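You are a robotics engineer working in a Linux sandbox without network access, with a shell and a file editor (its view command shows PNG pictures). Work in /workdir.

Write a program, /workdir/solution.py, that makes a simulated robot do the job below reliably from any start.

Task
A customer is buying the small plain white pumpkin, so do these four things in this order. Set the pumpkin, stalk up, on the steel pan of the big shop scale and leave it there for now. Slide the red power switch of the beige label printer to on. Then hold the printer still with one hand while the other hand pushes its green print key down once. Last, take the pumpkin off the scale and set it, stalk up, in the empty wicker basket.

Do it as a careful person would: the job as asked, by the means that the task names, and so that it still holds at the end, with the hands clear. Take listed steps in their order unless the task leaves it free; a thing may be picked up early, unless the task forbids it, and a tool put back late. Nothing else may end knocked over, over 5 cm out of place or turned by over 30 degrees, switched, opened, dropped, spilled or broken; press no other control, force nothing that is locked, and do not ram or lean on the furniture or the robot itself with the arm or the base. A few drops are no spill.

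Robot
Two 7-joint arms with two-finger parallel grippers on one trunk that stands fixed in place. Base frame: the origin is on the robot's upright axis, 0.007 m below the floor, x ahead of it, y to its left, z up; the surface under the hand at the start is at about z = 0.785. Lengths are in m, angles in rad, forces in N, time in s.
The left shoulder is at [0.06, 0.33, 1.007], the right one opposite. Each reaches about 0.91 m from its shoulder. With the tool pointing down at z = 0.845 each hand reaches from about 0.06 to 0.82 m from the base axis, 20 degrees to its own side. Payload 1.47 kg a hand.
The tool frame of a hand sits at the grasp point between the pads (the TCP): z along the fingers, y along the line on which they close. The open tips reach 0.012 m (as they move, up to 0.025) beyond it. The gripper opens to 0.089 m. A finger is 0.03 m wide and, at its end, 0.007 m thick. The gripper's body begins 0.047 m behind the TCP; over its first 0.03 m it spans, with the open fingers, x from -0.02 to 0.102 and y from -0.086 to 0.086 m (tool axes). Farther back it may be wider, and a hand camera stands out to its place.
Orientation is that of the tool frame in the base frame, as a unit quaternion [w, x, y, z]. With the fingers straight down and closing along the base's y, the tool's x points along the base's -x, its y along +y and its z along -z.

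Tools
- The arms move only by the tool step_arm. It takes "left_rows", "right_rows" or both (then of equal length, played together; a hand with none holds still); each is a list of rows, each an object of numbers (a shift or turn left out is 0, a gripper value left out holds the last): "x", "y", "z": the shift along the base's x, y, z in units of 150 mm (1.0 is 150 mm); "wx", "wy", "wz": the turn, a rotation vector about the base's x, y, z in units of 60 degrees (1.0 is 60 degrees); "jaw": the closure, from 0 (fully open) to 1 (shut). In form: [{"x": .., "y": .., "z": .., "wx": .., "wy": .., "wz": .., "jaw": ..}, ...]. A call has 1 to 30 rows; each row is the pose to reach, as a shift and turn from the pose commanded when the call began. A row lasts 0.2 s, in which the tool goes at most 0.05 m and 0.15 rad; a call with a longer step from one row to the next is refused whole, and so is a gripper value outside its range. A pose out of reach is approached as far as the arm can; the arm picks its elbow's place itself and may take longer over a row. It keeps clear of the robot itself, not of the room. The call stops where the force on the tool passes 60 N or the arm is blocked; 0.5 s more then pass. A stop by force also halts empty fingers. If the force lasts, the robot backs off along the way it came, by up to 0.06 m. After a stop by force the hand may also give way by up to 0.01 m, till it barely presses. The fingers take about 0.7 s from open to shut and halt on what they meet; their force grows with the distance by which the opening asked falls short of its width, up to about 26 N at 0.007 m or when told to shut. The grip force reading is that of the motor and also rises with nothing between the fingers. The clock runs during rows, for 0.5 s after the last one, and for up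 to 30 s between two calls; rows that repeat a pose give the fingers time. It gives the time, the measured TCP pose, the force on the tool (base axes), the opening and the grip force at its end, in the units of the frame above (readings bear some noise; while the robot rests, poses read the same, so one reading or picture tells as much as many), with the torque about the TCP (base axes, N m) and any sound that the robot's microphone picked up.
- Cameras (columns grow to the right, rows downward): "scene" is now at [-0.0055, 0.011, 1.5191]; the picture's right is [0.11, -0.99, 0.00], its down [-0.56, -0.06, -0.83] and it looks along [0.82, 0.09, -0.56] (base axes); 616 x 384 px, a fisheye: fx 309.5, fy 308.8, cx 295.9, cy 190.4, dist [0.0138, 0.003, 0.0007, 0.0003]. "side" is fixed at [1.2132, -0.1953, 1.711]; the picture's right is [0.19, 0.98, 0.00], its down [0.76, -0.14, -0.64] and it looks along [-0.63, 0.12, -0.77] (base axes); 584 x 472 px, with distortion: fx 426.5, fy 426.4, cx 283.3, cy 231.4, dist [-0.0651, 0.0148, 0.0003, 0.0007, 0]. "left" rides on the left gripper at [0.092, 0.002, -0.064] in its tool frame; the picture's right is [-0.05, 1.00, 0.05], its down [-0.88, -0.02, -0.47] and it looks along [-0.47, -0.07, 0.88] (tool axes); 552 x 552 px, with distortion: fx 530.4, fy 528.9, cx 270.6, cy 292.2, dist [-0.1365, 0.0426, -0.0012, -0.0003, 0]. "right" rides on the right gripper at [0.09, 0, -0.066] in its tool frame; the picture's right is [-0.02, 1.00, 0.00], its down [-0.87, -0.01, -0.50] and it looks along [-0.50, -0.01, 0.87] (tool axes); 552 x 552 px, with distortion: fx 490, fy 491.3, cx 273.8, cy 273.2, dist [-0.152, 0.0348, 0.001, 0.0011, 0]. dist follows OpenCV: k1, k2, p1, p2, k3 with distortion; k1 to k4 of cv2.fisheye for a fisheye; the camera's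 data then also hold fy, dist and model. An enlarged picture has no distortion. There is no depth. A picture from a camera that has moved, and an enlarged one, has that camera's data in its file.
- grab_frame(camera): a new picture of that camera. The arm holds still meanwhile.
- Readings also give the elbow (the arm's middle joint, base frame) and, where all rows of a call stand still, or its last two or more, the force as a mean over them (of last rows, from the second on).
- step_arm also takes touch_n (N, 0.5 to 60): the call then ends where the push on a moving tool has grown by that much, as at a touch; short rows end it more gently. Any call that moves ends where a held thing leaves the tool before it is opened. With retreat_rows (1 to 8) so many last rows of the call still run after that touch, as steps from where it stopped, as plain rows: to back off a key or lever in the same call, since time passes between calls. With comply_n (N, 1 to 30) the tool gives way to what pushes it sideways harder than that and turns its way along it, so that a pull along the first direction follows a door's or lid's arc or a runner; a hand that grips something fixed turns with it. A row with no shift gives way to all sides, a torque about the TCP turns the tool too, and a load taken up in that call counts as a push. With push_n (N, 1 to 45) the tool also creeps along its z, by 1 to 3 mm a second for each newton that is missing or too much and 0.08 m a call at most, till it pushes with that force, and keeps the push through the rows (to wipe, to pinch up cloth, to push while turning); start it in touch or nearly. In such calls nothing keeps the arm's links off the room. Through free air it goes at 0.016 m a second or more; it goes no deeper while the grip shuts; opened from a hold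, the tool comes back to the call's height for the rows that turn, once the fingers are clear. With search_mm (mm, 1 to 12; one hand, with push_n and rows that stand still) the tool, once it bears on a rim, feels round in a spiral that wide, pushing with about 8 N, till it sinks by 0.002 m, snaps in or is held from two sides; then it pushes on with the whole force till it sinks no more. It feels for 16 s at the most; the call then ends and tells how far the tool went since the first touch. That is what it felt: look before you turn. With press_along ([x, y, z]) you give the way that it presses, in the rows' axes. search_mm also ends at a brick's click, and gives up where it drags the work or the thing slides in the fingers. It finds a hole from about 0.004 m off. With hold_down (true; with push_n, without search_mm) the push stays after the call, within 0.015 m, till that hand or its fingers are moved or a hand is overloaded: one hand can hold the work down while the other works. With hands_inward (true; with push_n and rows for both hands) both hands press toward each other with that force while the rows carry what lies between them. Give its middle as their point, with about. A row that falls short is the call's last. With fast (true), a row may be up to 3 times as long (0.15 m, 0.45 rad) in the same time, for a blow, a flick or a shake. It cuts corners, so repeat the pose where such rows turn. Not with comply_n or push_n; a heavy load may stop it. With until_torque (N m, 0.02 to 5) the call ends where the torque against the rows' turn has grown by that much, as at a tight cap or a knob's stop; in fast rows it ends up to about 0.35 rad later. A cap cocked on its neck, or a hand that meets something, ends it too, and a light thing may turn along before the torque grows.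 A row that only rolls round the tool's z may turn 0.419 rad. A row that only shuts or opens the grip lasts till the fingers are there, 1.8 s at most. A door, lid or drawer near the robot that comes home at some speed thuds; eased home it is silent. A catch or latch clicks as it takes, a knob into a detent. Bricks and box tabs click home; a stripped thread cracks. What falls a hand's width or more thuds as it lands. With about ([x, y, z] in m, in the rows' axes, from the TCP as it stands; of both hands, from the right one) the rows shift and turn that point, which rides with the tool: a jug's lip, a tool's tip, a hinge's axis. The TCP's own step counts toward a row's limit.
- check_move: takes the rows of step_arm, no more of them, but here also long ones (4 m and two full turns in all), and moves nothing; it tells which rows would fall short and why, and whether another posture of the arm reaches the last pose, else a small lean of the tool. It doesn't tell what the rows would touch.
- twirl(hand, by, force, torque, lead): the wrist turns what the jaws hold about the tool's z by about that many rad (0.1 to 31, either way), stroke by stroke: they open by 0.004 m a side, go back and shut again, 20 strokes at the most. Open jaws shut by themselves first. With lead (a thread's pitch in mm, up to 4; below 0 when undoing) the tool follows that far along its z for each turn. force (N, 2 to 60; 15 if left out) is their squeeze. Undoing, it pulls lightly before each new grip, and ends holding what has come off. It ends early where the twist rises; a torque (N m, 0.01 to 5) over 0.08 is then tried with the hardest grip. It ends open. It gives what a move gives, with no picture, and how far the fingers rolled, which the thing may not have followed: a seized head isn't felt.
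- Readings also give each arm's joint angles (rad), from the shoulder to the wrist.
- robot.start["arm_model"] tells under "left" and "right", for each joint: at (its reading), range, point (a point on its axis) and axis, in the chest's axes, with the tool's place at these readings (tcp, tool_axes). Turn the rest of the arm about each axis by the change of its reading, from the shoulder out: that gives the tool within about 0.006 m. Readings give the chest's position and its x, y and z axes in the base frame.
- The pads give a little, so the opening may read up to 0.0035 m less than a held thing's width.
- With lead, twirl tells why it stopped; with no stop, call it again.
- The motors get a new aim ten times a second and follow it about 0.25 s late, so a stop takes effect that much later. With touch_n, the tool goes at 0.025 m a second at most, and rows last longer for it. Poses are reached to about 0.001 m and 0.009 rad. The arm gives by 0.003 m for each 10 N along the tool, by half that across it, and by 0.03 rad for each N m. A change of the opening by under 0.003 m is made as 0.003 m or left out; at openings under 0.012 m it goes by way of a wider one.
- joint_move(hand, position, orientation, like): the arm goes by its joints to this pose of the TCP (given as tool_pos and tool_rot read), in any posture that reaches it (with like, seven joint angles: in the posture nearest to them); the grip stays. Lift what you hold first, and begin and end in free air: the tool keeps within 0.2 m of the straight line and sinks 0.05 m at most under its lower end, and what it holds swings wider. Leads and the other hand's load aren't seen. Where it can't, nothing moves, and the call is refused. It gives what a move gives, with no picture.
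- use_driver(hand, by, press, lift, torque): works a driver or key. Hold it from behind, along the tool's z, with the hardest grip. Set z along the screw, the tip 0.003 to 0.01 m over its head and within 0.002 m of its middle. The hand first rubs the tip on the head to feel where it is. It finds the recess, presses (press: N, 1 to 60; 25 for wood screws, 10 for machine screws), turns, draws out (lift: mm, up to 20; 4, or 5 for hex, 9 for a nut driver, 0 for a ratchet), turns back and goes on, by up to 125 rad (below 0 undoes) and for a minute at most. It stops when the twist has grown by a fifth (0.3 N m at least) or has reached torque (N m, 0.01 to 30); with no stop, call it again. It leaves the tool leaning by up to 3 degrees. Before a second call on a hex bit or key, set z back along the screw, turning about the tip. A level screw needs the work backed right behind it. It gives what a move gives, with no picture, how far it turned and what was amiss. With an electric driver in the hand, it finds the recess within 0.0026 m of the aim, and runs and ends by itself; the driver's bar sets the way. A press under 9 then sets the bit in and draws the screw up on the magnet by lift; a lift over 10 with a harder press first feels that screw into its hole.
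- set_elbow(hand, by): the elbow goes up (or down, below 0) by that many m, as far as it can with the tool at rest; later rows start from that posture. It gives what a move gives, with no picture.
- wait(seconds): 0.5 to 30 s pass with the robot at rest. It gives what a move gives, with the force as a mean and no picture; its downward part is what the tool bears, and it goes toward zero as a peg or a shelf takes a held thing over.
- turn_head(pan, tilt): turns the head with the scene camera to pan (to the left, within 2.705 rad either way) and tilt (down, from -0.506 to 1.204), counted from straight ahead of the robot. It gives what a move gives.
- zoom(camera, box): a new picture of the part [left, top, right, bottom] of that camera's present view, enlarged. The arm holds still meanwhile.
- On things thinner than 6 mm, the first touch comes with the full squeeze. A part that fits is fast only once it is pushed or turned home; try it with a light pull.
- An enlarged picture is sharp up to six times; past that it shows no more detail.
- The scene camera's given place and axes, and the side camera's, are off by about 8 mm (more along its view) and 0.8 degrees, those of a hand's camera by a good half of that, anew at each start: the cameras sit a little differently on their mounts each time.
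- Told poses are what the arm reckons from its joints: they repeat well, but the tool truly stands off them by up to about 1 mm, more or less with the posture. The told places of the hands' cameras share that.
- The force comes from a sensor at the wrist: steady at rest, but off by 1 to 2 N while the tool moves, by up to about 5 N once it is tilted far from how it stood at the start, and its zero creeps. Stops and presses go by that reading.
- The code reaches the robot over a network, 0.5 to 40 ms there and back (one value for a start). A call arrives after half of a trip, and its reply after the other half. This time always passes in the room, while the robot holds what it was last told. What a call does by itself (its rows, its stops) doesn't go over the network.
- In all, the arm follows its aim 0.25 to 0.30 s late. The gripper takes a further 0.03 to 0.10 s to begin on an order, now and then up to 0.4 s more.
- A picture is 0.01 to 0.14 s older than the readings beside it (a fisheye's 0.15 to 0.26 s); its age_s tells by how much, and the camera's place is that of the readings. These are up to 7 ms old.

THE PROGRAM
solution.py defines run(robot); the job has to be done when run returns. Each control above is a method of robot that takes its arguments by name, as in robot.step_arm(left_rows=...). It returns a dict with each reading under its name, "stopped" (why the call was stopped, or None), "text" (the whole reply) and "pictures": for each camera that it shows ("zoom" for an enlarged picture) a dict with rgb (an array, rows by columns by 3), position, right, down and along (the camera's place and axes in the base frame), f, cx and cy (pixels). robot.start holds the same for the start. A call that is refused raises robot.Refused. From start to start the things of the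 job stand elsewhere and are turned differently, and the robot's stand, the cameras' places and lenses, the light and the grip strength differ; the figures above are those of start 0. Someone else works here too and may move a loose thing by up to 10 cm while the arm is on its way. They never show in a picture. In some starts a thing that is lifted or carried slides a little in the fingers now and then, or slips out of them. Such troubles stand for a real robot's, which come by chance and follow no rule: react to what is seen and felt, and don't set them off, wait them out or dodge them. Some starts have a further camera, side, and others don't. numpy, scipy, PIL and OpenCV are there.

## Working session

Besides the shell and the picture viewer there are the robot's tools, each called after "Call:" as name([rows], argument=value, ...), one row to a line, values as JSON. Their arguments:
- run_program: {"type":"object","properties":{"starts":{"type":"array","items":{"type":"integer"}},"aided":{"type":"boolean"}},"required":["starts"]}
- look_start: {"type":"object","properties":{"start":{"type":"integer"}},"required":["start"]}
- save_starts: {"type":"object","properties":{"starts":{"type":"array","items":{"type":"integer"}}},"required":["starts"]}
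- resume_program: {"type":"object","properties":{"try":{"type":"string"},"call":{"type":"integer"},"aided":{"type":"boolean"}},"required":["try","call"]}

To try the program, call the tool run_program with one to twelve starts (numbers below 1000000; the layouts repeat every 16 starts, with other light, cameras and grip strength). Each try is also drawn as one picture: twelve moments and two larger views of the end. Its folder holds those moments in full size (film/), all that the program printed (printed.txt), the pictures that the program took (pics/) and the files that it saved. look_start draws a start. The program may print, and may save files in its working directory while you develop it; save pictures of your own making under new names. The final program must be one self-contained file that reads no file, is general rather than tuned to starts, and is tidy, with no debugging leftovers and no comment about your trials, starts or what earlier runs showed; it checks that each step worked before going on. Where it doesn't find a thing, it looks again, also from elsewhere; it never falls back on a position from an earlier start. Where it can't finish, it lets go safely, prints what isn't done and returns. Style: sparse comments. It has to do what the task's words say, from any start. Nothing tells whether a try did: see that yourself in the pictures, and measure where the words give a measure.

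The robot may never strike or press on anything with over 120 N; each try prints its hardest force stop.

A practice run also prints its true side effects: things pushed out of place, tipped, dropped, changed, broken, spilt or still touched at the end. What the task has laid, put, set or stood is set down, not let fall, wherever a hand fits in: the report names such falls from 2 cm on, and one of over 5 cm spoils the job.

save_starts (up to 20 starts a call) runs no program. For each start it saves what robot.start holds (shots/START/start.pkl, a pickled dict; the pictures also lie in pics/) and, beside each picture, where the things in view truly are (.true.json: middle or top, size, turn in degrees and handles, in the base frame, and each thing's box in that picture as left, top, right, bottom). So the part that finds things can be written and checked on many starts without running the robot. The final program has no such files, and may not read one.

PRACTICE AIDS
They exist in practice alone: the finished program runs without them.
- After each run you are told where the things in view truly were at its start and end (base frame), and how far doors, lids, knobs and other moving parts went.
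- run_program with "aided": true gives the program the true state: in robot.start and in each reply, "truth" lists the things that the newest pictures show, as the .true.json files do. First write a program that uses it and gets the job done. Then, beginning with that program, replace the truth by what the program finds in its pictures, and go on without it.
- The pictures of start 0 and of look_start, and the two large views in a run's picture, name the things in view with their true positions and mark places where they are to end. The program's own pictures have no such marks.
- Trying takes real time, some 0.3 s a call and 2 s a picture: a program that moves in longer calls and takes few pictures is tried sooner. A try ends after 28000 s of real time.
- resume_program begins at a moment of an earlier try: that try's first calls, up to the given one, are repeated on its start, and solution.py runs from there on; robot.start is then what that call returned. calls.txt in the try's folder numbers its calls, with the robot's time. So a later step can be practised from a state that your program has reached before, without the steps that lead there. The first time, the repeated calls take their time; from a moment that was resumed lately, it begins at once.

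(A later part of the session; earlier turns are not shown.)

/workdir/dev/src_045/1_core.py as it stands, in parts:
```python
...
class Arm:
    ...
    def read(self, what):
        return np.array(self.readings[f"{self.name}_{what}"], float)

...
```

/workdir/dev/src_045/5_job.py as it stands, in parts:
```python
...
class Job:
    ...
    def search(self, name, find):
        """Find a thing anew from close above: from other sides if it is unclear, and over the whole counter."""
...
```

```bash
cd /workdir && sed -n '25,186p' runs/047_start10022/trace.txt | cut -c1-150 | sed 's/ oF.*j3 [-0-9.]*//' | grep -v follow_route | head -130
```

```text
PLAN right lean 26 tilt 31 grasp [ 0.2664 -0.3253  0.8206] side -1 to [ 0.8247 -0.1379  0.9281] endtilt 31 top 0.973
 108.8 r jaw<bring_pumpkin 2  p [ 0.2865 -0.3672  0.8974] F [-0.1  0.5  0. ] w 0.0888  
 110.1 r steady_force<tare 4  p [ 0.2866 -0.3672  0.8974] F [0.2 0.2 0.1] w 0.0888  
 111.8 r pick<bring_pumpkin 6 {'touch_n': 4} p [ 0.2799 -0.3534  0.8718] F [-0.1  0.   0.4] w 0.0888  
STANDS pumpkin True
 115.6 r pick<bring_pumpkin 11 {'touch_n': 5} p [ 0.2697 -0.3334  0.836 ] F [-0.3  0.2 -0.1] w 0.0888  
 120.1 r pick<bring_pumpkin 19 {'touch_n': 6} p [ 0.2668 -0.3242  0.8189] F [0.  0.7 2.1] w 0.0888  TOUCH
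 121.8 r jaw<pick 2  p [ 0.2674 -0.3253  0.8202] F [1.5 1.5 3.3] w 0.086  
 123.0 r pick<bring_pumpkin 3  p [ 0.267  -0.3246  0.8339] F [ 0.2 -0.1 -2.8] w 0.086  
 124.3 r steady_force<load 4  p [ 0.2669 -0.3245  0.8338] F [ 0.   0.2 -2.9] w 0.086  
PICK True lean 26 tilt 31 side -1 size 1.029 w/s 0.0836 off(tool) [ -3.2  -6.6 -11. ] grip 27.9
 125.6 r carry<bring_pumpkin 4  p [ 0.2661 -0.3256  0.8554] F [ 0.1  0.4 -2.1] w 0.086  
 126.4 r carry<bring_pumpkin 1  p [ 0.2659 -0.3256  0.8557] F [ 0.2  0.3 -2.2] w 0.086  
 131.3 r carry<bring_pumpkin 22  p [ 0.5335 -0.2358  0.9396] F [-0.1  0.3 -2.3] w 0.086  
 136.4 r carry<bring_pumpkin 22  p [ 0.8117 -0.1416  0.9737] F [ 0.  0. -2.] w 0.086  
 137.5 r carry<bring_pumpkin 1  p [ 0.8253 -0.1381  0.9729] F [-0.1  0.2 -1.9] w 0.086  
 138.4 r carry<bring_pumpkin 2 {'touch_n': 5} p [ 0.8245 -0.1381  0.9637] F [ 0.   0.  -1.5] w 0.086  
 139.8 r steady_force<tare 4  p [ 0.8249 -0.1381  0.9628] F [ 0.   0.1 -1.7] w 0.086  
 141.1 r steady_force<load 4  p [ 0.8249 -0.1381  0.9628] F [-0.3  0.2 -1.5] w 0.086  
 146.0 r set_down<carry 22 {'touch_n': 2} p [ 0.8244 -0.1378  0.9371] F [ 0.   0.2 -1.7] w 0.086  
 148.7 r set_down<carry 20 {'touch_n': 2} p [ 0.8251 -0.1383  0.9282] F [ 0.1  0.2 -1.2] w 0.086  TOUCH
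 149.4 r set_down<carry 1  p [ 0.8251 -0.1383  0.9282] F [-0.2 -0.2 -0.4] w 0.086  
 150.8 r steady_force<load 4  p [ 0.8251 -0.1383  0.9282] F [0.2 0.  0.3] w 0.086  
 151.5 r set_down<carry 1  p [ 0.8251 -0.1383  0.9282] F [ 0.4 -0.1  2.8] w 0.086  
 152.8 r steady_force<load 4  p [ 0.8251 -0.1383  0.9282] F [-0.8 -0.5  3.1] w 0.086  
 154.6 r jaw<release 2  p [ 0.825  -0.1383  0.9283] F [0.  0.2 0.2] w 0.0888  
 155.8 r release<carry 3  p [ 0.8214 -0.1369  0.9332] F [ 0.1 -0.2  0.4] w 0.0888  
 157.1 r steady_force<load 4  p [ 0.8215 -0.1366  0.9336] F [-0.2  0.1  0.2] w 0.0888  
 158.2 r release<carry 3  p [ 0.8188 -0.1355  0.94  ] F [-0.2  0.2  0.2] w 0.0888  
 159.6 r steady_force<load 4  p [ 0.8189 -0.1355  0.94  ] F [-0.2 -0.1  0.2] w 0.0888  
 160.9 r steady_force<load 4  p [ 0.8189 -0.1356  0.94  ] F [-0.1  0.   0.3] w 0.0888  
 163.5 r set_down<release 22 {'touch_n': 2} p [ 0.8188 -0.1357  0.9326] F [-0.1 -0.1  1.1] w 0.0888  TOUCH
 164.3 r set_down<release 1  p [ 0.8189 -0.1357  0.9325] F [ 0.2 -0.1  1.8] w 0.0888  
 165.6 r steady_force<load 4  p [ 0.8188 -0.1357  0.9324] F [ 0.6 -0.4  2. ] w 0.0888  
 169.0 r release<carry 14  p [ 0.8175 -0.1346  0.9345] F [0.  0.  0.1] w 0.0888  
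 170.1 r release<carry 3  p [ 0.8134 -0.1335  0.9424] F [-0.4 -0.3 -0.1] w 0.0888  
 171.4 r steady_force<load 4  p [ 0.8135 -0.1336  0.942 ] F [-0.3 -0.4 -0.2] w 0.0888  
 172.8 r steady_force<load 4  p [ 0.8135 -0.1335  0.9421] F [-0.5 -0.4 -0.1] w 0.0888  
 175.0 r set_down<release 22 {'touch_n': 2} p [ 0.8137 -0.1333  0.9356] F [0.2 0.1 1.1] w 0.0888  TOUCH
 175.7 r set_down<release 1  p [ 0.8138 -0.1333  0.9354] F [ 0.8 -0.1  1.6] w 0.0888  
 177.1 r steady_force<load 4  p [ 0.8138 -0.1334  0.9354] F [0.9 0.  2. ] w 0.0888  
 180.4 r release<carry 14  p [ 0.8127 -0.1324  0.9384] F [-0.1 -0.5 -0.2] w 0.0888  
 181.5 r release<carry 3  p [ 0.8087 -0.1308  0.9455] F [-0.2  0.4 -0.4] w 0.0888  
 182.9 r steady_force<load 4  p [ 0.8087 -0.1308  0.9452] F [-0.2  0.3 -0.2] w 0.0888  
 184.2 r steady_force<load 4  p [ 0.8087 -0.1308  0.9453] F [-0.4  0.2 -0.5] w 0.0888  
 186.6 r set_down<release 22 {'touch_n': 2} p [ 0.8093 -0.131   0.9375] F [-0.3  0.   0.7] w 0.0888  TOUCH
 187.3 r set_down<release 1  p [ 0.8094 -0.1311  0.9374] F [0.2 0.2 1.4] w 0.0888  
 188.7 r steady_force<load 4  p [ 0.8093 -0.1311  0.9373] F [0.5 0.  2.1] w 0.0888  
 192.2 r release<carry 14  p [ 0.8074 -0.1303  0.9397] F [-0.2  0.  -0.2] w 0.0888  
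 193.3 r release<carry 3  p [ 0.8047 -0.1288  0.947 ] F [ 0.1 -0.2 -0.2] w 0.0888  
 194.7 r steady_force<load 4  p [ 0.8048 -0.1288  0.9469] F [ 0.   0.1 -0.3] w 0.0888  
 196.0 r steady_force<load 4  p [ 0.8048 -0.1289  0.9469] F [ 0.1 -0.1 -0.2] w 0.0888  
 198.4 r set_down<release 22 {'touch_n': 2} p [ 0.8045 -0.1291  0.9396] F [0.  0.  0.9] w 0.0888  TOUCH
 199.2 r set_down<release 1  p [ 0.8047 -0.1289  0.9394] F [ 0.4 -1.4  1.6] w 0.0888  
 200.5 r steady_force<load 4  p [ 0.8043 -0.1282  0.9393] F [ 0.5 -1.   2.2] w 0.0888  
 204.2 r release<carry 14  p [ 0.8021 -0.1281  0.942 ] F [ 0.3  0.1 -0.2] w 0.0888  
 205.3 r release<carry 3  p [ 0.7997 -0.1264  0.9486] F [-0.1 -0.1 -0.2] w 0.0888  
 206.7 r steady_force<load 4  p [ 0.7998 -0.1264  0.9487] F [-0.1  0.1 -0.1] w 0.0888  
 208.0 r steady_force<load 4  p [ 0.7998 -0.1264  0.9487] F [ 0.   0.2 -0.2] w 0.0888  
 210.5 r set_down<release 22 {'touch_n': 2} p [ 0.7997 -0.1265  0.9411] F [ 0.5 -0.5  0.7] w 0.0888  TOUCH
 211.2 r set_down<release 1  p [ 0.7998 -0.1265  0.941 ] F [-0.3 -0.1  1.5] w 0.0888  
 212.6 r steady_force<load 4  p [ 0.7998 -0.1266  0.9409] F [ 0.1 -0.1  1.9] w 0.0888  
 216.0 r release<carry 14  p [ 0.798  -0.1262  0.9433] F [0.  0.1 0.2] w 0.0888  
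 217.2 r release<carry 3  p [ 0.7946 -0.1246  0.9505] F [-0.2 -0.1 -0.4] w 0.0888  
 218.5 r steady_force<load 4  p [ 0.7947 -0.1246  0.9504] F [ 0.  -0.1 -0.5] w 0.0888  
 219.9 r steady_force<load 4  p [ 0.7947 -0.1246  0.9504] F [ 0.1  0.  -0.3] w 0.0888  
 222.4 r set_down<release 22 {'touch_n': 2} p [ 0.795  -0.1245  0.9427] F [-0.1  0.3  0.7] w 0.0888  TOUCH
 223.1 r set_down<release 1  p [ 0.7951 -0.1246  0.9425] F [0.1 0.3 1.6] w 0.0888  
 224.5 r steady_force<load 4  p [ 0.795  -0.1246  0.9425] F [0.1 0.3 2.2] w 0.0888  
 227.8 r release<carry 14  p [ 0.7934 -0.1245  0.9451] F [ 0.   0.1 -0.4] w 0.0888  
 229.7 r release<carry 3  p [ 0.7898 -0.1222  0.9524] F [-0.1  0.  -0.3] w 0.0888  
 231.1 r steady_force<load 4  p [ 0.7898 -0.1222  0.9523] F [-0.1 -0.1 -0.2] w 0.0888  
 232.4 r steady_force<load 4  p [ 0.7898 -0.1222  0.9523] F [ 0.  -0.2 -0.3] w 0.0888  
 234.9 r set_down<release 22 {'touch_n': 2} p [ 0.7901 -0.1226  0.944 ] F [0.5 0.2 1.1] w 0.0888  TOUCH
 235.7 r set_down<release 1  p [ 0.7901 -0.1226  0.9439] F [0.4 0.2 1.7] w 0.0888  
 237.0 r steady_force<load 4  p [ 0.7901 -0.1226  0.9439] F [0.6 0.3 2.3] w 0.0888  
 240.5 r release<carry 14  p [ 0.788  -0.1226  0.946 ] F [ 0.2  0.1 -0.1] w 0.0888  
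 241.6 r release<carry 3  p [ 0.7846 -0.1212  0.9535] F [ 0.1  0.3 -0.1] w 0.0888  
 243.0 r steady_force<load 4  p [ 0.7845 -0.1211  0.9534] F [ 0.3  0.4 -0.2] w 0.0888  
 244.3 r steady_force<load 4  p [ 0.7845 -0.1211  0.9534] F [0.1 0.4 0. ] w 0.0888  
 246.9 r set_down<release 22 {'touch_n': 2} p [ 0.7851 -0.1212  0.9456] F [-0.1  0.2  1. ] w 0.0888  TOUCH
 247.7 r set_down<release 1  p [ 0.785  -0.1211  0.9456] F [0.4 0.2 1.8] w 0.0888  
 249.0 r steady_force<load 4  p [ 0.785  -0.1211  0.9455] F [0.5 0.2 2.2] w 0.0888  
 252.5 r release<carry 14  p [ 0.7834 -0.1197  0.9483] F [-0.3  0.   0.1] w 0.0888  
 253.7 r release<carry 3  p [ 0.78   -0.1187  0.9556] F [-0.5  0.2  0. ] w 0.0888  
 255.0 r steady_force<load 4  p [ 0.78   -0.1189  0.9552] F [-0.3  0.   0.3] w 0.0888  
 256.3 r steady_force<load 4  p [ 0.78   -0.1189  0.9552] F [-0.3  0.2  0.1] w 0.0888  
 258.8 r set_down<release 22 {'touch_n': 2} p [ 0.7801 -0.119   0.9463] F [0.4 0.2 0.6] w 0.0888  TOUCH
 259.6 r set_down<release 1  p [ 0.7801 -0.119   0.9462] F [0.1 0.1 1.7] w 0.0888  
 261.0 r steady_force<load 4  p [ 0.7801 -0.119   0.9461] F [0.4 0.1 2. ] w 0.0888  
 264.3 r release<carry 14  p [ 0.7783 -0.1173  0.9479] F [ 0.  -0.2 -0.1] w 0.0888  
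 266.3 r release<carry 3  p [ 0.7747 -0.1154  0.9563] F [ 0.   0.  -0.2] w 0.0888  
 267.6 r steady_force<load 4  p [ 0.7747 -0.1155  0.9562] F [-0.2  0.1  0. ] w 0.0888  
 268.9 r steady_force<load 4  p [ 0.7748 -0.1154  0.9562] F [-0.1 -0.1 -0.3] w 0.0888  
 271.3 r set_down<release 22 {'touch_n': 2} p [ 0.7751 -0.1155  0.9474] F [0.3 0.1 0.8] w 0.0888  TOUCH
 272.1 r set_down<release 1  p [ 0.7751 -0.1154  0.9473] F [0.  0.  1.4] w 0.0888  
 273.4 r steady_force<load 4  p [ 0.7751 -0.1155  0.9472] F [0.5 0.4 2.2] w 0.0888  
 276.8 r release<carry 14  p [ 0.7733 -0.1147  0.9494] F [-0.5 -0.3 -0.2] w 0.0888  
 277.9 r release<carry 3  p [ 0.77   -0.1133  0.9577] F [-0.2 -0.1 -0.2] w 0.0888  
 279.2 r steady_force<load 4  p [ 0.7699 -0.1133  0.9571] F [ 0.   0.1 -0.1] w 0.0888  
 280.6 r steady_force<load 4  p [ 0.7699 -0.1133  0.9572] F [ 0.  -0.1 -0.1] w 0.0888  
 283.1 r set_down<release 22 {'touch_n': 2} p [ 0.7702 -0.1133  0.9475] F [0.  0.2 0.6] w 0.0888  TOUCH
 283.9 r set_down<release 1  p [ 0.7703 -0.1133  0.9474] F [-0.1  0.2  1.9] w 0.0888  
 285.2 r steady_force<load 4  p [ 0.7703 -0.1133  0.9474] F [-0.2  0.1  2.9] w 0.0888  
 288.6 r release<carry 14  p [ 0.7685 -0.1125  0.9495] F [ 0.3  0.6 -0.1] w 0.0888  
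 289.7 r release<carry 3  p [ 0.7658 -0.1112  0.9571] F [-0.1  0.2  0.2] w 0.0888  
 291.0 r steady_force<load 4  p [ 0.7659 -0.1111  0.9571] F [-0.1  0.3  0.1] w 0.0888  
 292.4 r steady_force<load 4  p [ 0.7659 -0.1112  0.9571] F [0.1 0.  0.1] w 0.0888  
 294.9 r set_down<release 22 {'touch_n': 2} p [ 0.7662 -0.111   0.9479] F [0.1 0.5 0.7] w 0.0888  TOUCH
 295.8 r set_down<release 1  p [ 0.7662 -0.111   0.9478] F [0.  0.5 1.8] w 0.0888  
 297.2 r steady_force<load 4  p [ 0.7662 -0.111   0.9478] F [0.3 0.5 2.3] w 0.0888  
 300.5 r release<carry 14  p [ 0.7642 -0.1104  0.9508] F [ 0.   0.7 -0.4] w 0.0888  
 301.7 r release<carry 3  p [ 0.7612 -0.1093  0.9578] F [0.  0.5 0. ] w 0.0888  
 303.0 r steady_force<load 4  p [ 0.7613 -0.1093  0.9577] F [-0.1  0.7 -0.2] w 0.0888  
 304.4 r steady_force<load 4  p [ 0.7613 -0.1093  0.9577] F [ 0.3  0.5 -0.2] w 0.0888  
 306.8 r set_down<release 22 {'touch_n': 2} p [ 0.7607 -0.1087  0.9483] F [-0.2  0.4  0.1] w 0.0888  TOUCH
 307.7 r set_down<release 1  p [ 0.7608 -0.1086  0.9482] F [-0.1  0.4  1.9] w 0.0888  
 309.0 r steady_force<load 4  p [ 0.7606 -0.1086  0.9481] F [-0.1  0.6  2.4] w 0.0888  
 312.5 r release<carry 14  p [ 0.7599 -0.1085  0.9501] F [0.1 0.7 0.2] w 0.0888  
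 313.6 r release<carry 3  p [ 0.7566 -0.1066  0.9585] F [ 0.1  0.3 -0.1] w 0.0888  
 315.0 r steady_force<load 4  p [ 0.7568 -0.1067  0.9582] F [ 0.1  0.3 -0.2] w 0.0888  
 316.3 r steady_force<load 4  p [ 0.7568 -0.1067  0.9582] F [ 0.   0.3 -0.3] w 0.0888  
 318.8 r set_down<release 22 {'touch_n': 2} p [ 0.7559 -0.1066  0.9489] F [-0.1  0.3  0.9] w 0.0888  TOUCH
 319.6 r set_down<release 1  p [ 0.756  -0.1065  0.9488] F [0.  0.4 2.1] w 0.0888  
 320.9 r steady_force<load 4  p [ 0.7558 -0.1065  0.9487] F [-0.4  0.4  2.3] w 0.0888  
 324.3 r release<carry 14  p [ 0.754  -0.1059  0.9505] F [-0.2  0.5 -0.1] w 0.0888  
 325.4 r release<carry 3  p [ 0.7515 -0.1047  0.959 ] F [-0.3  0.4  0. ] w 0.0888  
 326.8 r steady_force<load 4  p [ 0.7516 -0.1046  0.9589] F [-0.1  0.6  0.1] w 0.0888  
 328.1 r steady_force<load 4  p [ 0.7516 -0.1046  0.9589] F [-0.2  0.4 -0.1] w 0.0888  
 330.8 r set_down<release 22 {'touch_n': 2} p [ 0.7518 -0.1047  0.9491] F [-0.4  0.1  0.9] w 0.0888  TOUCH
```

```bash
cd /workdir && grep -n "WIDTHS\|TILTS\|JAW_SPAN" src/*.py; sed -n "$(grep -n '^class Grip' src/4_room.py | cut -d: -f1),+75p" src/4_room.py
```

```text
src/4_room.py:105:JAW_SPAN = .0888
src/4_room.py:106:WIDTHS = {-30: .0864, -20: .0875, -10: .0868, 0: .0865, 10: .0865,
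src/4_room.py:108:TILTS = (-28, -18, -10, 0, 10, 18, 27, 36)
src/4_room.py:131:        size, self.lean, self.width = pumpkin.size, lean, pumpkin.size * WIDTHS[lean]
src/4_room.py:141:        self.cost = (8 * shortfall(JAW_SPAN - self.width, -.0002, .0025) + (slope / 25) ** 2
src/5_job.py:183:        firm = [Grip(pumpkin, *way) for way in itertools.product(WIDTHS, (1, -1), TILTS)]
src/5_job.py:237:            if (pose[0] - arm.pose[0]) @ pose[1][:, 2] > .005 + (JAW_SPAN - grip.width) / 2:
class Grip:
    """A way to hold the pumpkin: the lean of the jaws' line, the side that the hand comes from, and its tilt."""
    lift, margin, climb = .035, .03, .4

    def __init__(self, pumpkin, lean, side, tilt):
        size, self.lean, self.width = pumpkin.size, lean, pumpkin.size * WIDTHS[lean]
        jaws = yawed(np.interp(lean, (10, 30), (0, .14))) @ turn([0, -np.radians(lean), 0])[:, 0]
        level = unit(np.cross(pumpkin.axes[2], jaws))
        self.rot = np.column_stack([jaws, level, np.cross(jaws, level)]) @ pointing(side * np.pi / 2, np.radians(tilt))
        self.offset = side * np.interp(tilt, (-16, 16, 36), (-.005, .005, .003)) * level - (0, .005 * (lean < 0), 0)
        slope = 0
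        for placing, least in ((pumpkin, -1), (righted(pumpkin), 0)):
            up = np.cross(jaws, np.cross(placing.axes[2], jaws))
            self.offset += up / (up @ up) * max(self.sunk(placing), least)
            slope = max(slope, np.degrees(abs(np.arcsin(jaws @ placing.axes[2]))))
        self.cost = (8 * shortfall(JAW_SPAN - self.width, -.0002, .0025) + (slope / 25) ** 2
                     + (max(slope - 27, 0) / 3) ** 2 * (1 + abs(tilt) / 36) + .6 * ((tilt - 8) / 20) ** 2)
        body = (size * ring(.018, 0, 6) - self.offset) @ self.rot
        self.loaded = np.vstack([OPEN_HAND, np.column_stack([body, np.full(6, .034 * size)])])

    def sunk(self, pumpkin):
        """How far the open fingers would reach into what bears the pumpkin."""
        place, rot = self.on(pumpkin)
        return pumpkin.foot[2] + .001 - (place + OPEN_TIPS @ rot.T)[:, 2].min()

    def pose(self, centre, axes):
        return centre + axes @ self.offset, axes @ self.rot

    def on(self, pumpkin):
        return self.pose(pumpkin.centre, pumpkin.axes)


class ShoulderGrip(Grip):
    """A shallow hold from any side, good only for sliding the pumpkin."""
    lift, margin, climb = .004, 0, .015

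    def __init__(self, pumpkin, azimuth, tilt):
        self.rot, self.cost, self.loaded = pumpkin.axes.T @ pointing(azimuth, tilt), 4 * tilt ** 2, OPEN_HAND
        self.offset = -.005 * self.rot[:, 2]


def handling_costs(room, arms, grips, placings):
    """For each arm, grip and placing of the pumpkin: how awkward it is to take or leave it there."""
    centres, axes = np.array([p.centre for p in placings]), np.array([p.axes for p in placings])
    swept = np.vstack([OPEN_HAND - (0, 0, back, 0) for back in np.arange(0, APPROACH + .01, .03)])
    floor, costs = placings[0].foot[2], np.zeros((len(arms), len(grips), len(placings)))
    for i, grip in enumerate(grips):
        pose = grip.pose(centres, axes)
        costs[:, i] = [np.max([arm.chain.strain(p) for p in (pose, moved(pose, .05 * UP), backed(pose, APPROACH))], 0)
                       for arm in arms]
        costs[:, i] += shortfall((placed(PALM, pose) @ [0, 0, 1, -1]).min(1) - floor, .006, .015) + room.wariness(pose)
        near = np.isfinite(costs[:, i]).any(0)
        gap = room.clearance(placed(swept, (pose[0][near], pose[1][near])), floor + .012, ["pumpkin"])
        costs[:, i, near] += 3 * shortfall(gap, -.002, .025)
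    return costs


def site_costs(room, arms, grips, site):
    own = np.array([grip.cost for grip in grips])[:, None]
    return handling_costs(room, arms, grips, site) + own - [p.fit for p in site]


def on_the_way(room, arms, grips, site, later_site):
    """The site, with each placing marked down by how awkward it is to go on from there."""
    if not site or not later_site:
        return site
    onward = handling_costs(room, arms, grips, site) + site_costs(room, arms, grips, later_site).min(2, keepdims=True)
    return [replace(p, fit=p.fit - min(cost, 30)) for p, cost in zip(site, onward.min((0, 1)))]


def transfers(room, arms, grips, pumpkin, site):
    """Ways (arm, grip, placing) to bring the pumpkin to a site, the best first."""
    total = handling_costs(room, arms, grips, [pumpkin]) + site_costs(room, arms, grips, site)
    for _ in range(40):
        a, g, p = np.unravel_index(np.argmin(total), total.shape)
        if np.isinf(total[a, g, p]):
```

```bash
cd /workdir && sed -n '154,186p;283,322p' runs/047_start10022/trace.txt | cut -c1-150 | sed 's/ oF.*j3 [-0-9.]*//' ; sed -n 100,126p src/4_room.py; grep -n "PAN_HALF =\|PAN_HALF," src/*.py | head -3
```

```text
 330.8 r set_down<release 22 {'touch_n': 2} p [ 0.7518 -0.1047  0.9491] F [-0.4  0.1  0.9] w 0.0888  TOUCH
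 332.3 r set_down<release 1  p [ 0.7511 -0.1047  0.9487] F [-0.8  0.2  2.9] w 0.0888  
 333.7 r steady_force<load 4  p [ 0.751  -0.1047  0.9486] F [-0.8  0.3  3.1] w 0.0888  
 337.8 r release<carry 14  p [ 0.7499 -0.1041  0.951 ] F [0.  0.5 0. ] w 0.0888  
 339.0 r release<carry 3  p [ 0.7464 -0.1024  0.9587] F [0.  0.4 0.2] w 0.0888  
 340.3 r steady_force<load 4  p [ 0.7464 -0.1024  0.9588] F [-0.2  0.4  0.1] w 0.0888  
 341.6 r steady_force<load 4  p [ 0.7464 -0.1024  0.9588] F [-0.2  0.2  0.2] w 0.0888  
 344.2 r set_down<release 22 {'touch_n': 2} p [ 0.7465 -0.1025  0.9486] F [-0.2  0.3  0.8] w 0.0888  TOUCH
 345.0 r set_down<release 1  p [ 0.7466 -0.1025  0.9485] F [-0.4  0.4  1.8] w 0.0888  
 346.3 r steady_force<load 4  p [ 0.7462 -0.1025  0.9483] F [-0.5  0.5  2.5] w 0.0888  
 349.7 r release<carry 14  p [ 0.7448 -0.1019  0.9507] F [ 0.  -0.1  0.2] w 0.0888  
 350.8 r release<carry 3  p [ 0.742  -0.1002  0.958 ] F [ 0.   0.2 -0.1] w 0.0888  
 352.1 r steady_force<load 4  p [ 0.742  -0.1001  0.9578] F [-0.1  0.4  0.1] w 0.0888  
 353.5 r steady_force<load 4  p [ 0.742  -0.1001  0.9578] F [ 0.1  0.5 -0.1] w 0.0888  
 356.3 r set_down<release 22 {'touch_n': 2} p [ 0.7418 -0.1     0.9482] F [-0.3  0.5  1. ] w 0.0888  TOUCH
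 357.0 r set_down<release 1  p [ 0.7418 -0.1     0.948 ] F [-0.7  0.5  1.9] w 0.0888  
 358.4 r steady_force<load 4  p [ 0.7416 -0.1     0.9479] F [-1.   0.6  2.1] w 0.0888  
 361.9 r release<carry 14  p [ 0.7396 -0.0996  0.9502] F [-0.2  0.2  0.4] w 0.0888  
 363.1 r release<carry 3  p [ 0.7372 -0.0984  0.9577] F [-0.5  0.1  0. ] w 0.0888  
 364.4 r steady_force<load 4  p [ 0.7372 -0.0984  0.9575] F [-0.5  0.3  0. ] w 0.0888  
 365.8 r steady_force<load 4  p [ 0.7372 -0.0984  0.9575] F [-0.3  0.3  0.1] w 0.0888  
 368.7 r set_down<release 22 {'touch_n': 2} p [ 0.7372 -0.0981  0.947 ] F [-0.1 -0.2  1.2] w 0.0888  TOUCH
 369.5 r set_down<release 1  p [ 0.7369 -0.0981  0.9468] F [-0.9  0.   2.2] w 0.0888  
 370.8 r steady_force<load 4  p [ 0.7365 -0.0982  0.9466] F [-1.3  0.4  2.4] w 0.0888  
 374.1 r release<carry 14  p [ 0.736  -0.0976  0.9494] F [-0.4  0.6  0.4] w 0.0888  
 375.3 r release<carry 3  p [ 0.7324 -0.096   0.9568] F [-0.1  0.3  0. ] w 0.0888  
 376.6 r steady_force<load 4  p [ 0.7324 -0.0959  0.9564] F [-0.3  0.2  0.4] w 0.0888  
 379.4 r release<carry 11  p [ 0.694  -0.1035  1.0204] F [-0.1  0.3  0. ] w 0.0888  
 384.7 r <genexpr><follow_route 22  p [ 0.7697 -0.1493  1.0595] F [-0.7  0.6 -0.3] w 0.0888  
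 386.0 r <genexpr><follow_route 3  p [ 0.7797 -0.1551  1.064 ] F [-0.5  0.1  0. ] w 0.0888  
 386.7 r <genexpr><follow_route 1  p [ 0.7803 -0.1567  1.0632] F [-0.6  0.6  0.1] w 0.0888  
SEE pumpkin [ 0.8146 -0.1263  0.8908] t0 yaw 157 size 1.029 fit 0.94
 392.0 r <genexpr><follow_route 17  p [0.3979 0.0288 0.9563] F [-0.4  0.7 -0.7] w 0.0888  
PLAN right lean 26 tilt 31 grasp [ 0.8153 -0.1217  0.9277] side 1 to [0.4375 0.3975 0.8297] endtilt 31 top 0.989
 535.6 r jaw<bring_pumpkin 2  p [ 0.7694 -0.1261  1.0046] F [-0.5  0.7  0.1] w 0.0888  
 536.9 r steady_force<tare 4  p [ 0.7694 -0.1261  1.0046] F [-0.3  0.2  0.1] w 0.0888  
 538.6 r pick<bring_pumpkin 6 {'touch_n': 4} p [ 0.7845 -0.1244  0.9795] F [0.2 1.  0.3] w 0.0888  
STANDS pumpkin True
 542.4 r pick<bring_pumpkin 11 {'touch_n': 5} p [ 0.806  -0.1224  0.9424] F [-0.2  0.5  0.2] w 0.0888  
 546.8 r pick<bring_pumpkin 19 {'touch_n': 6} p [ 0.8169 -0.1212  0.9266] F [-3.1  0.2  4.3] w 0.0892  
 548.5 r jaw<pick 2  p [ 0.8176 -0.1221  0.9277] F [-1.4  0.2  4.9] w 0.086  
 549.7 r pick<bring_pumpkin 3  p [ 0.8181 -0.1223  0.9382] F [ 0.3  0.6 -2.6] w 0.086  
 551.1 r steady_force<load 4  p [ 0.8181 -0.1222  0.9384] F [ 0.   0.7 -2.4] w 0.086  
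PICK True lean 26 tilt 31 side 1 size 1.029 w/s 0.0836 off(tool) [ 3.6  7.1 -7.7] grip 27.7
 552.4 r carry<bring_pumpkin 4  p [ 0.815  -0.1214  0.9635] F [ 0.2  0.6 -2.3] w 0.086  
 553.3 r carry<bring_pumpkin 1  p [ 0.8153 -0.1213  0.9717] F [-0.2  0.8 -2.3] w 0.086  
 558.3 r carry<bring_pumpkin 22  p [0.6426 0.1152 0.9733] F [ 0.4  0.2 -2.2] w 0.086  
 563.4 r carry<bring_pumpkin 22  p [0.4686 0.3554 0.9722] F [ 0.   1.  -2.2] w 0.086  
 564.7 r carry<bring_pumpkin 4  p [0.438  0.3969 0.9554] F [ 0.3  0.4 -2.6] w 0.086  
 569.0 r carry<bring_pumpkin 19 {'touch_n': 5} p [0.4371 0.3979 0.865 ] F [-0.2  0.6 -2.8] w 0.086  
 570.4 r steady_force<tare 4  p [0.437  0.3979 0.8648] F [-0.3  0.6 -2.6] w 0.086  
 571.7 r steady_force<load 4  p [0.4369 0.3979 0.8648] F [-0.1  0.5 -2.7] w 0.086  
 576.7 r set_down<carry 22 {'touch_n': 2} p [0.437  0.3973 0.838 ] F [ 0.1  0.6 -2.5] w 0.086  
 579.4 r set_down<carry 20 {'touch_n': 2} p [0.4369 0.3978 0.8282] F [ 0.3  0.7 -2.1] w 0.086  TOUCH
 580.1 r set_down<carry 1  p [0.437  0.3978 0.8281] F [-0.1 -0.1  0.2] w 0.086  
 581.5 r steady_force<load 4  p [0.437  0.3978 0.8281] F [0.7 1.3 1.6] w 0.086  
 582.4 r jaw<release 2  p [0.437  0.3981 0.8276] F [0.2 1.4 1.7] w 0.0888  
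 583.5 r release<carry 3  p [0.4337 0.3974 0.8341] F [0.  0.6 0.2] w 0.0888  
 584.9 r steady_force<load 4  p [0.4336 0.3976 0.8342] F [-0.2  0.6 -0.1] w 0.0888  
 586.0 r release<carry 3  p [0.4302 0.397  0.8413] F [-0.4  0.9 -0.2] w 0.0888  
 587.4 r steady_force<load 4  p [0.4303 0.397  0.8413] F [ 0.   1.  -0.4] w 0.0888  
 588.5 r release<carry 3  p [0.4266 0.3959 0.8484] F [ 0.1  0.9 -0.4] w 0.0888  
 589.9 r steady_force<load 4  p [0.4267 0.3959 0.8481] F [ 0.1  0.5 -0.6] w 0.0888  
 592.6 r release<carry 11  p [0.4022 0.3651 0.9123] F [-0.2  0.6 -0.4] w 0.0888  
 594.3 r <genexpr><follow_route 4  p [0.402  0.3659 0.9831] F [-0.1  0.6 -0.2] w 0.0888  
 599.3 r <genexpr><follow_route 22  p [ 0.3557 -0.2247  1.0769] F [0.  0.7 0.1] w 0.0888  
 603.4 r <genexpr><follow_route 17  p [ 0.3205 -0.6796  1.2038] F [-0.3  0.2  0.2] w 0.0888  
 604.1 r <genexpr><follow_route 1  p [ 0.3195 -0.6806  1.204 ] F [0.  0.2 0.4] w 0.0888  
 609.8 l <genexpr><follow_route 15  p [0.4002 0.3842 0.9655] F [ 0.4 -0.3 -1.3] w 0.0  
 610.6 l <genexpr><follow_route 1  p [0.4014 0.3844 0.9667] F [ 0.4 -0.4 -1.3] w 0.0  
 612.1 l jaw<look_at 2  p [0.4014 0.3844 0.9666] F [ 0.4 -0.4 -1.4] w 0.0888  
SEE pumpkin [0.4373 0.392  0.7917] t0 yaw -158 size 1.029 fit 0.84
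 616.9 l <genexpr><follow_route 15  p [0.3189 0.6805 1.2042] F [ 0.6 -0.2 -0.3] w 0.0888  
        balls = chain.balls(q, hand)
        return gap_between(balls, other) > .01 and self.clearance(balls[-5:]) > .01


# A wide pumpkin fits the jaws only with their line leaning: its width at size 1 for each lean.
JAW_SPAN = .0888
WIDTHS = {-30: .0864, -20: .0875, -10: .0868, 0: .0865, 10: .0865,
          16: .0861, 22: .0856, 26: .0842, 30: .0835, 33: .0822, 36: .0802}
TILTS = (-28, -18, -10, 0, 10, 18, 27, 36)
APPROACH = .09

# Stood on its edge like this, the pumpkin rolls toward its base.
ON_EDGE, ROLL_OUT = turn([1.35, 0, 0]), .06


def righted(pumpkin):
    """The pumpkin turned as far toward stalk up as one hold allows."""
    return pumpkin if pumpkin.upright else replace(pumpkin, axes=np.eye(3) if pumpkin.tilt < 1.7 else ON_EDGE)


def placings_at(pumpkin, feet, centre, spread):
    """The pumpkin at each of these feet and turned every way; the nearer to centre, the better."""
    return [replace(pumpkin, foot=foot, axes=yawed(yaw) @ pumpkin.axes, fit=-(apart(foot, centre) / spread) ** 2)
            for foot in feet for yaw in np.arange(24) * np.pi / 12]


class Grip:
src/3_things.py:69:PAN_HALF, PAN_TOP = np.array([.11, .148]), .1055
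src/5_job.py:105:        for name, half, top in (("scale", PAN_HALF, PAN_TOP), ("basket", BASKET_HALF, BASKET_FLOOR)):
```

View /workdir/runs/047_start10022/film.png

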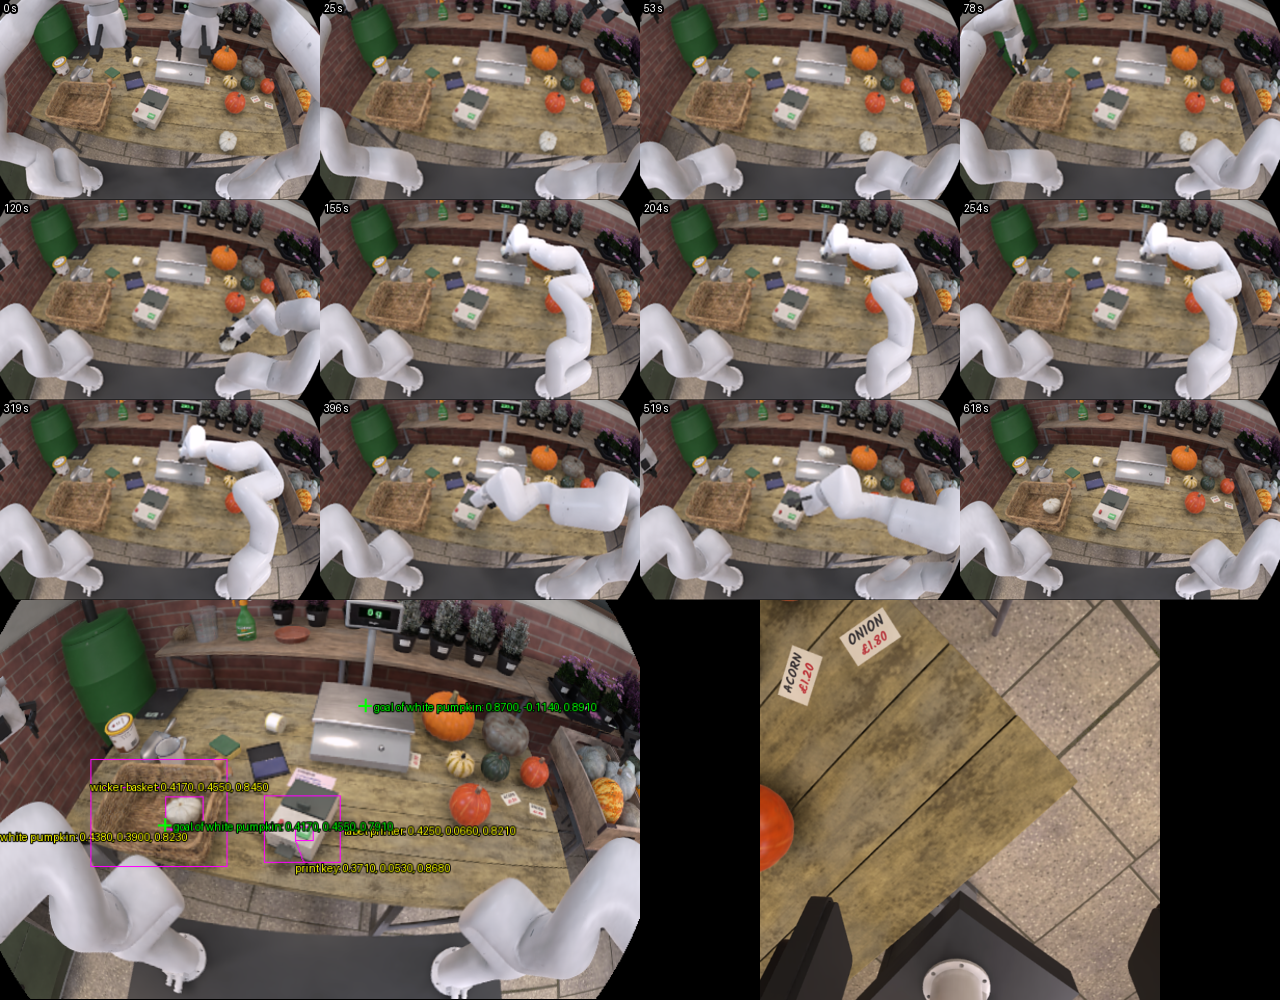

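```bash
cd /workdir
sed -n "$(grep -n 'def steady_force' src/1_core.py | cut -d: -f1),+22p" src/1_core.py
cat > dev/t50.py <<'E'
import re,glob,numpy as np
rows=[]
def fz(l):
    return float(re.search(r' F \[([^\]]*)\]',l).group(1).split()[2])
for f in sorted(glob.glob('runs/04[1-7]_*/trace.txt')+glob.glob('runs/03[5-8]_*/trace.txt')):
    L=open(f).read().splitlines()
    for i,l in enumerate(L):
        if l.startswith('PICK True'):
            try:
                F0=[fz(x) for x in L[:i] if 'steady_force<tare' in x][-1]
                Fa=[fz(x) for x in L[:i] if "pick<bring_pumpkin" in x and "'touch_n': 5" in x][-1]
                F1=fz(L[i-1])
                j=i+1; seg=[]
                while j<len(L) and not L[j].startswith(('SEE','PICK','PLAN')): seg.append(L[j]); j+=1
                seg=[x for x in seg if ' F [' in x]
                F2=np.mean([fz(x) for x in seg[:2]])
                t=[k for k,x in enumerate(seg) if 'steady_force<tare' in x]
                if not t or any('left the tool' in x for x in seg): continue
                F3=np.mean([fz(seg[t[0]]),fz(seg[t[0]+1])])
                r=[k for k,x in enumerate(seg) if 'jaw<release' in x][0]
                free=[fz(seg[k+1]) for k,x in enumerate(seg) if k>r and 'release<carry 3' in x and 'steady' in seg[k+1]]
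                rocks=sum('release<carry 14' in x or 'release<carry 13' in x or 'release<carry 15' in x for x in seg)
                rows.append((f.split('/')[1],F0-F1,F0-F2,free[-1]-F3,free[0]-F3,min(free)-F3,fz(seg[r])-F3,rocks,l.split()[3]))
            except Exception as e: pass
A=np.array([r[1:7] for r in rows])
print(len(A)); print('cols: w_pick w_lift step_last step_first step_min step_open')
for p in (0,2,10,50,90,98,100): print(p,np.percentile(A,p,axis=0).round(2))
print('w_pick-step',np.percentile(A[:,0]-A[:,2],(0,2,10,50,90,98,100)).round(2))
print('w_lift-step',np.percentile(A[:,1]-A[:,2],(0,2,10,50,90,98,100)).round(2))
for r in rows:
    if r[7]: print(r[0],np.round(r[1:7],1),r[7:])
E
python3 dev/t50.py
```

```text
    def steady_force(self):
        self.play([{"z": 0.0}] * 4)
        return self.read("mean force")

    def tare(self, weight=0.0):
        self.unladen = self.steady_force()[2] + weight

    def load(self):
        return self.unladen - self.steady_force()[2]

    def look(self):
        self.readings.update(self.robot.wait(seconds=.5))
        return self.view_of(self.robot.grab_frame(camera=self.name)["pictures"][self.name])

    def view_of(self, picture):
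        view, (p, rot), half = View(picture, self.mount), self.pose, float(self.read("width")) / 2
        tip = .03 - .29 * half
        finger = np.array([(x, half + y, z) for x in (-.02, .02)
                           for y, z in ((-.005, tip), (.013, tip), (-.005, -.045), (.04, -.045))])
        for side in (1, -1):
            view.hide(p + finger * [1, side, 1] @ rot.T)
        return view

181
cols: w_pick w_lift step_last step_first step_min step_open
0 [1.8  1.8  1.6  1.5  1.1  1.55]
2 [2.   1.95 1.7  1.66 1.5  1.7 ]
10 [2.1  2.15 1.85 1.8  1.75 1.85]
50 [2.4  2.35 2.1  2.15 2.   2.25]
90 [2.6  2.7  2.4  2.4  2.25 2.65]
98 [2.8  2.85 2.6  2.57 2.4  3.95]
100 [3.   2.95 3.1  2.7  2.5  4.5 ]
w_pick-step [-1.   -0.3  -0.1   0.25  0.65  0.8   1.  ]
w_lift-step [-0.8  -0.31 -0.1   0.25  0.65  0.8   1.05]
036_start120416 [2.5 2.2 2.  1.9 1.5 2. ] (1, '26')
038_start330787 [2.6 2.4 1.8 2.3 1.4 2.1] (7, '0')
038_start960047 [2.6 2.  1.8 1.6 1.6 1.7] (1, '26')
038_start960047 [2.4 2.3 1.9 1.7 1.5 1.7] (1, '26')
043_start9 [2.3 2.5 2.2 1.6 1.6 2.2] (1, '33')
047_start10022 [3.  2.3 2.  1.8 1.1 1.8] (18, '26')
```

```bash
cd /workdir && cat > dev/t51.py <<'E'
import re,glob,numpy as np
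def w(l): return float(re.search(r' w ([0-9.]+)',l).group(1))
for f in sorted(glob.glob('runs/04[1-9]_*/trace.txt')+glob.glob('runs/03[2-8]_*/trace.txt')+glob.glob('runs/05*/trace.txt')):
    L=open(f).read().splitlines(); out=[]
    for i,l in enumerate(L):
        if l.startswith('PICK'):
            t=l.split(); size=float(t[9])
            if size<1.04: continue
            k=max(j for j in range(i) if L[j].startswith('PLAN'))
            jw=[j for j in range(k,i) if 'jaw<pick' in L[j]]
            ws='%.1f>%.1f'%(1e3*w(L[jw[0]]),1e3*w(L[jw[0]+1])) if jw else 'jam'
            j=i+1; lost=''
            while j<len(L) and not L[j].startswith(('SEE','PICK','PLAN')):
                if 'left the tool' in L[j]: lost=' LOST'
                j+=1
            out.append(f'{t[1][0]} l{t[3]} t{t[5]} s{t[7]} {ws}{lost}')
    if out: print(f.split('/')[1],int(f.split('start')[1].split('/')[0])%16,size,' | '.join(out))
E
python3 dev/t51.py
```

```text
033_start105 9 1.061 T l33 t32 s-1 86.7>86.7 | T l33 t32 s1 86.7>86.7
033_start62 14 1.04 T l26 t31 s1 87.1>87.1 | T l26 t27 s1 86.9>86.9
034_start557385 9 1.055 T l33 t32 s-1 85.7>84.8 LOST | T l33 t32 s-1 85.3>85.3 | T l33 t32 s1 85.3>84.8
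035_start262750 14 1.042 T l26 t31 s1 87.2>87.2 | T l26 t27 s1 87.2>87.2
036_start262750 14 1.04 T l26 t31 s1 87.6>87.6 | T l26 t27 s1 87.2>87.2
037_start268169 9 1.059 T l33 t32 s-1 86.5>86.5 | T l33 t32 s1 86.5>86.5
037_start515374 14 1.04 T l26 t31 s1 87.0>87.0 | T l26 t27 s1 87.0>87.0
037_start657033 9 1.057 T l33 t32 s-1 85.8>85.8 | T l33 t32 s1 85.8>85.8
041_start723657 9 1.056 T l33 t32 s-1 85.6>85.6 | T l33 t32 s1 86.0>85.6
042_start234062 14 1.04 T l26 t31 s1 86.4>86.4 LOST | T l26 t27 s1 86.4>86.4 | T l26 t27 s1 86.7>86.7
042_start772249 9 1.058 T l33 t32 s-1 86.4>86.4 | T l33 t32 s1 86.1>86.1
043_start9 9 1.058 F l33 t32 s-1 jam | T l33 t32 s-1 85.6>85.6 | T l33 t32 s1 86.0>86.0
045_start22649 9 1.055 T l33 t32 s-1 86.0>86.0 | T l33 t32 s1 86.0>86.0
045_start437982 14 1.041 T l26 t31 s1 87.1>87.1 | T l26 t27 s1 87.1>87.1
047_start341305 9 1.07 F l33 t32 s-1 85.6>80.7 | F l33 t32 s-1 85.6>81.2 | F l33 t32 s-1 85.1>80.7 | F l33 t32 s-1 85.1>80.7 | F l33 t32 s-1 85.1>80.7 | T l33 t32 s-1 85.6>81.2 LOST | T l33 t32 s-1 85.6>80.5 | F l33 t32 s1 84.9>80.5 | F l33 t32 s1 84.4>81.7 | F l33 t32 s1 84.4>81.2 | F l33 t32 s1 84.9>81.2 | T l33 t32 s1 84.4>81.7
```

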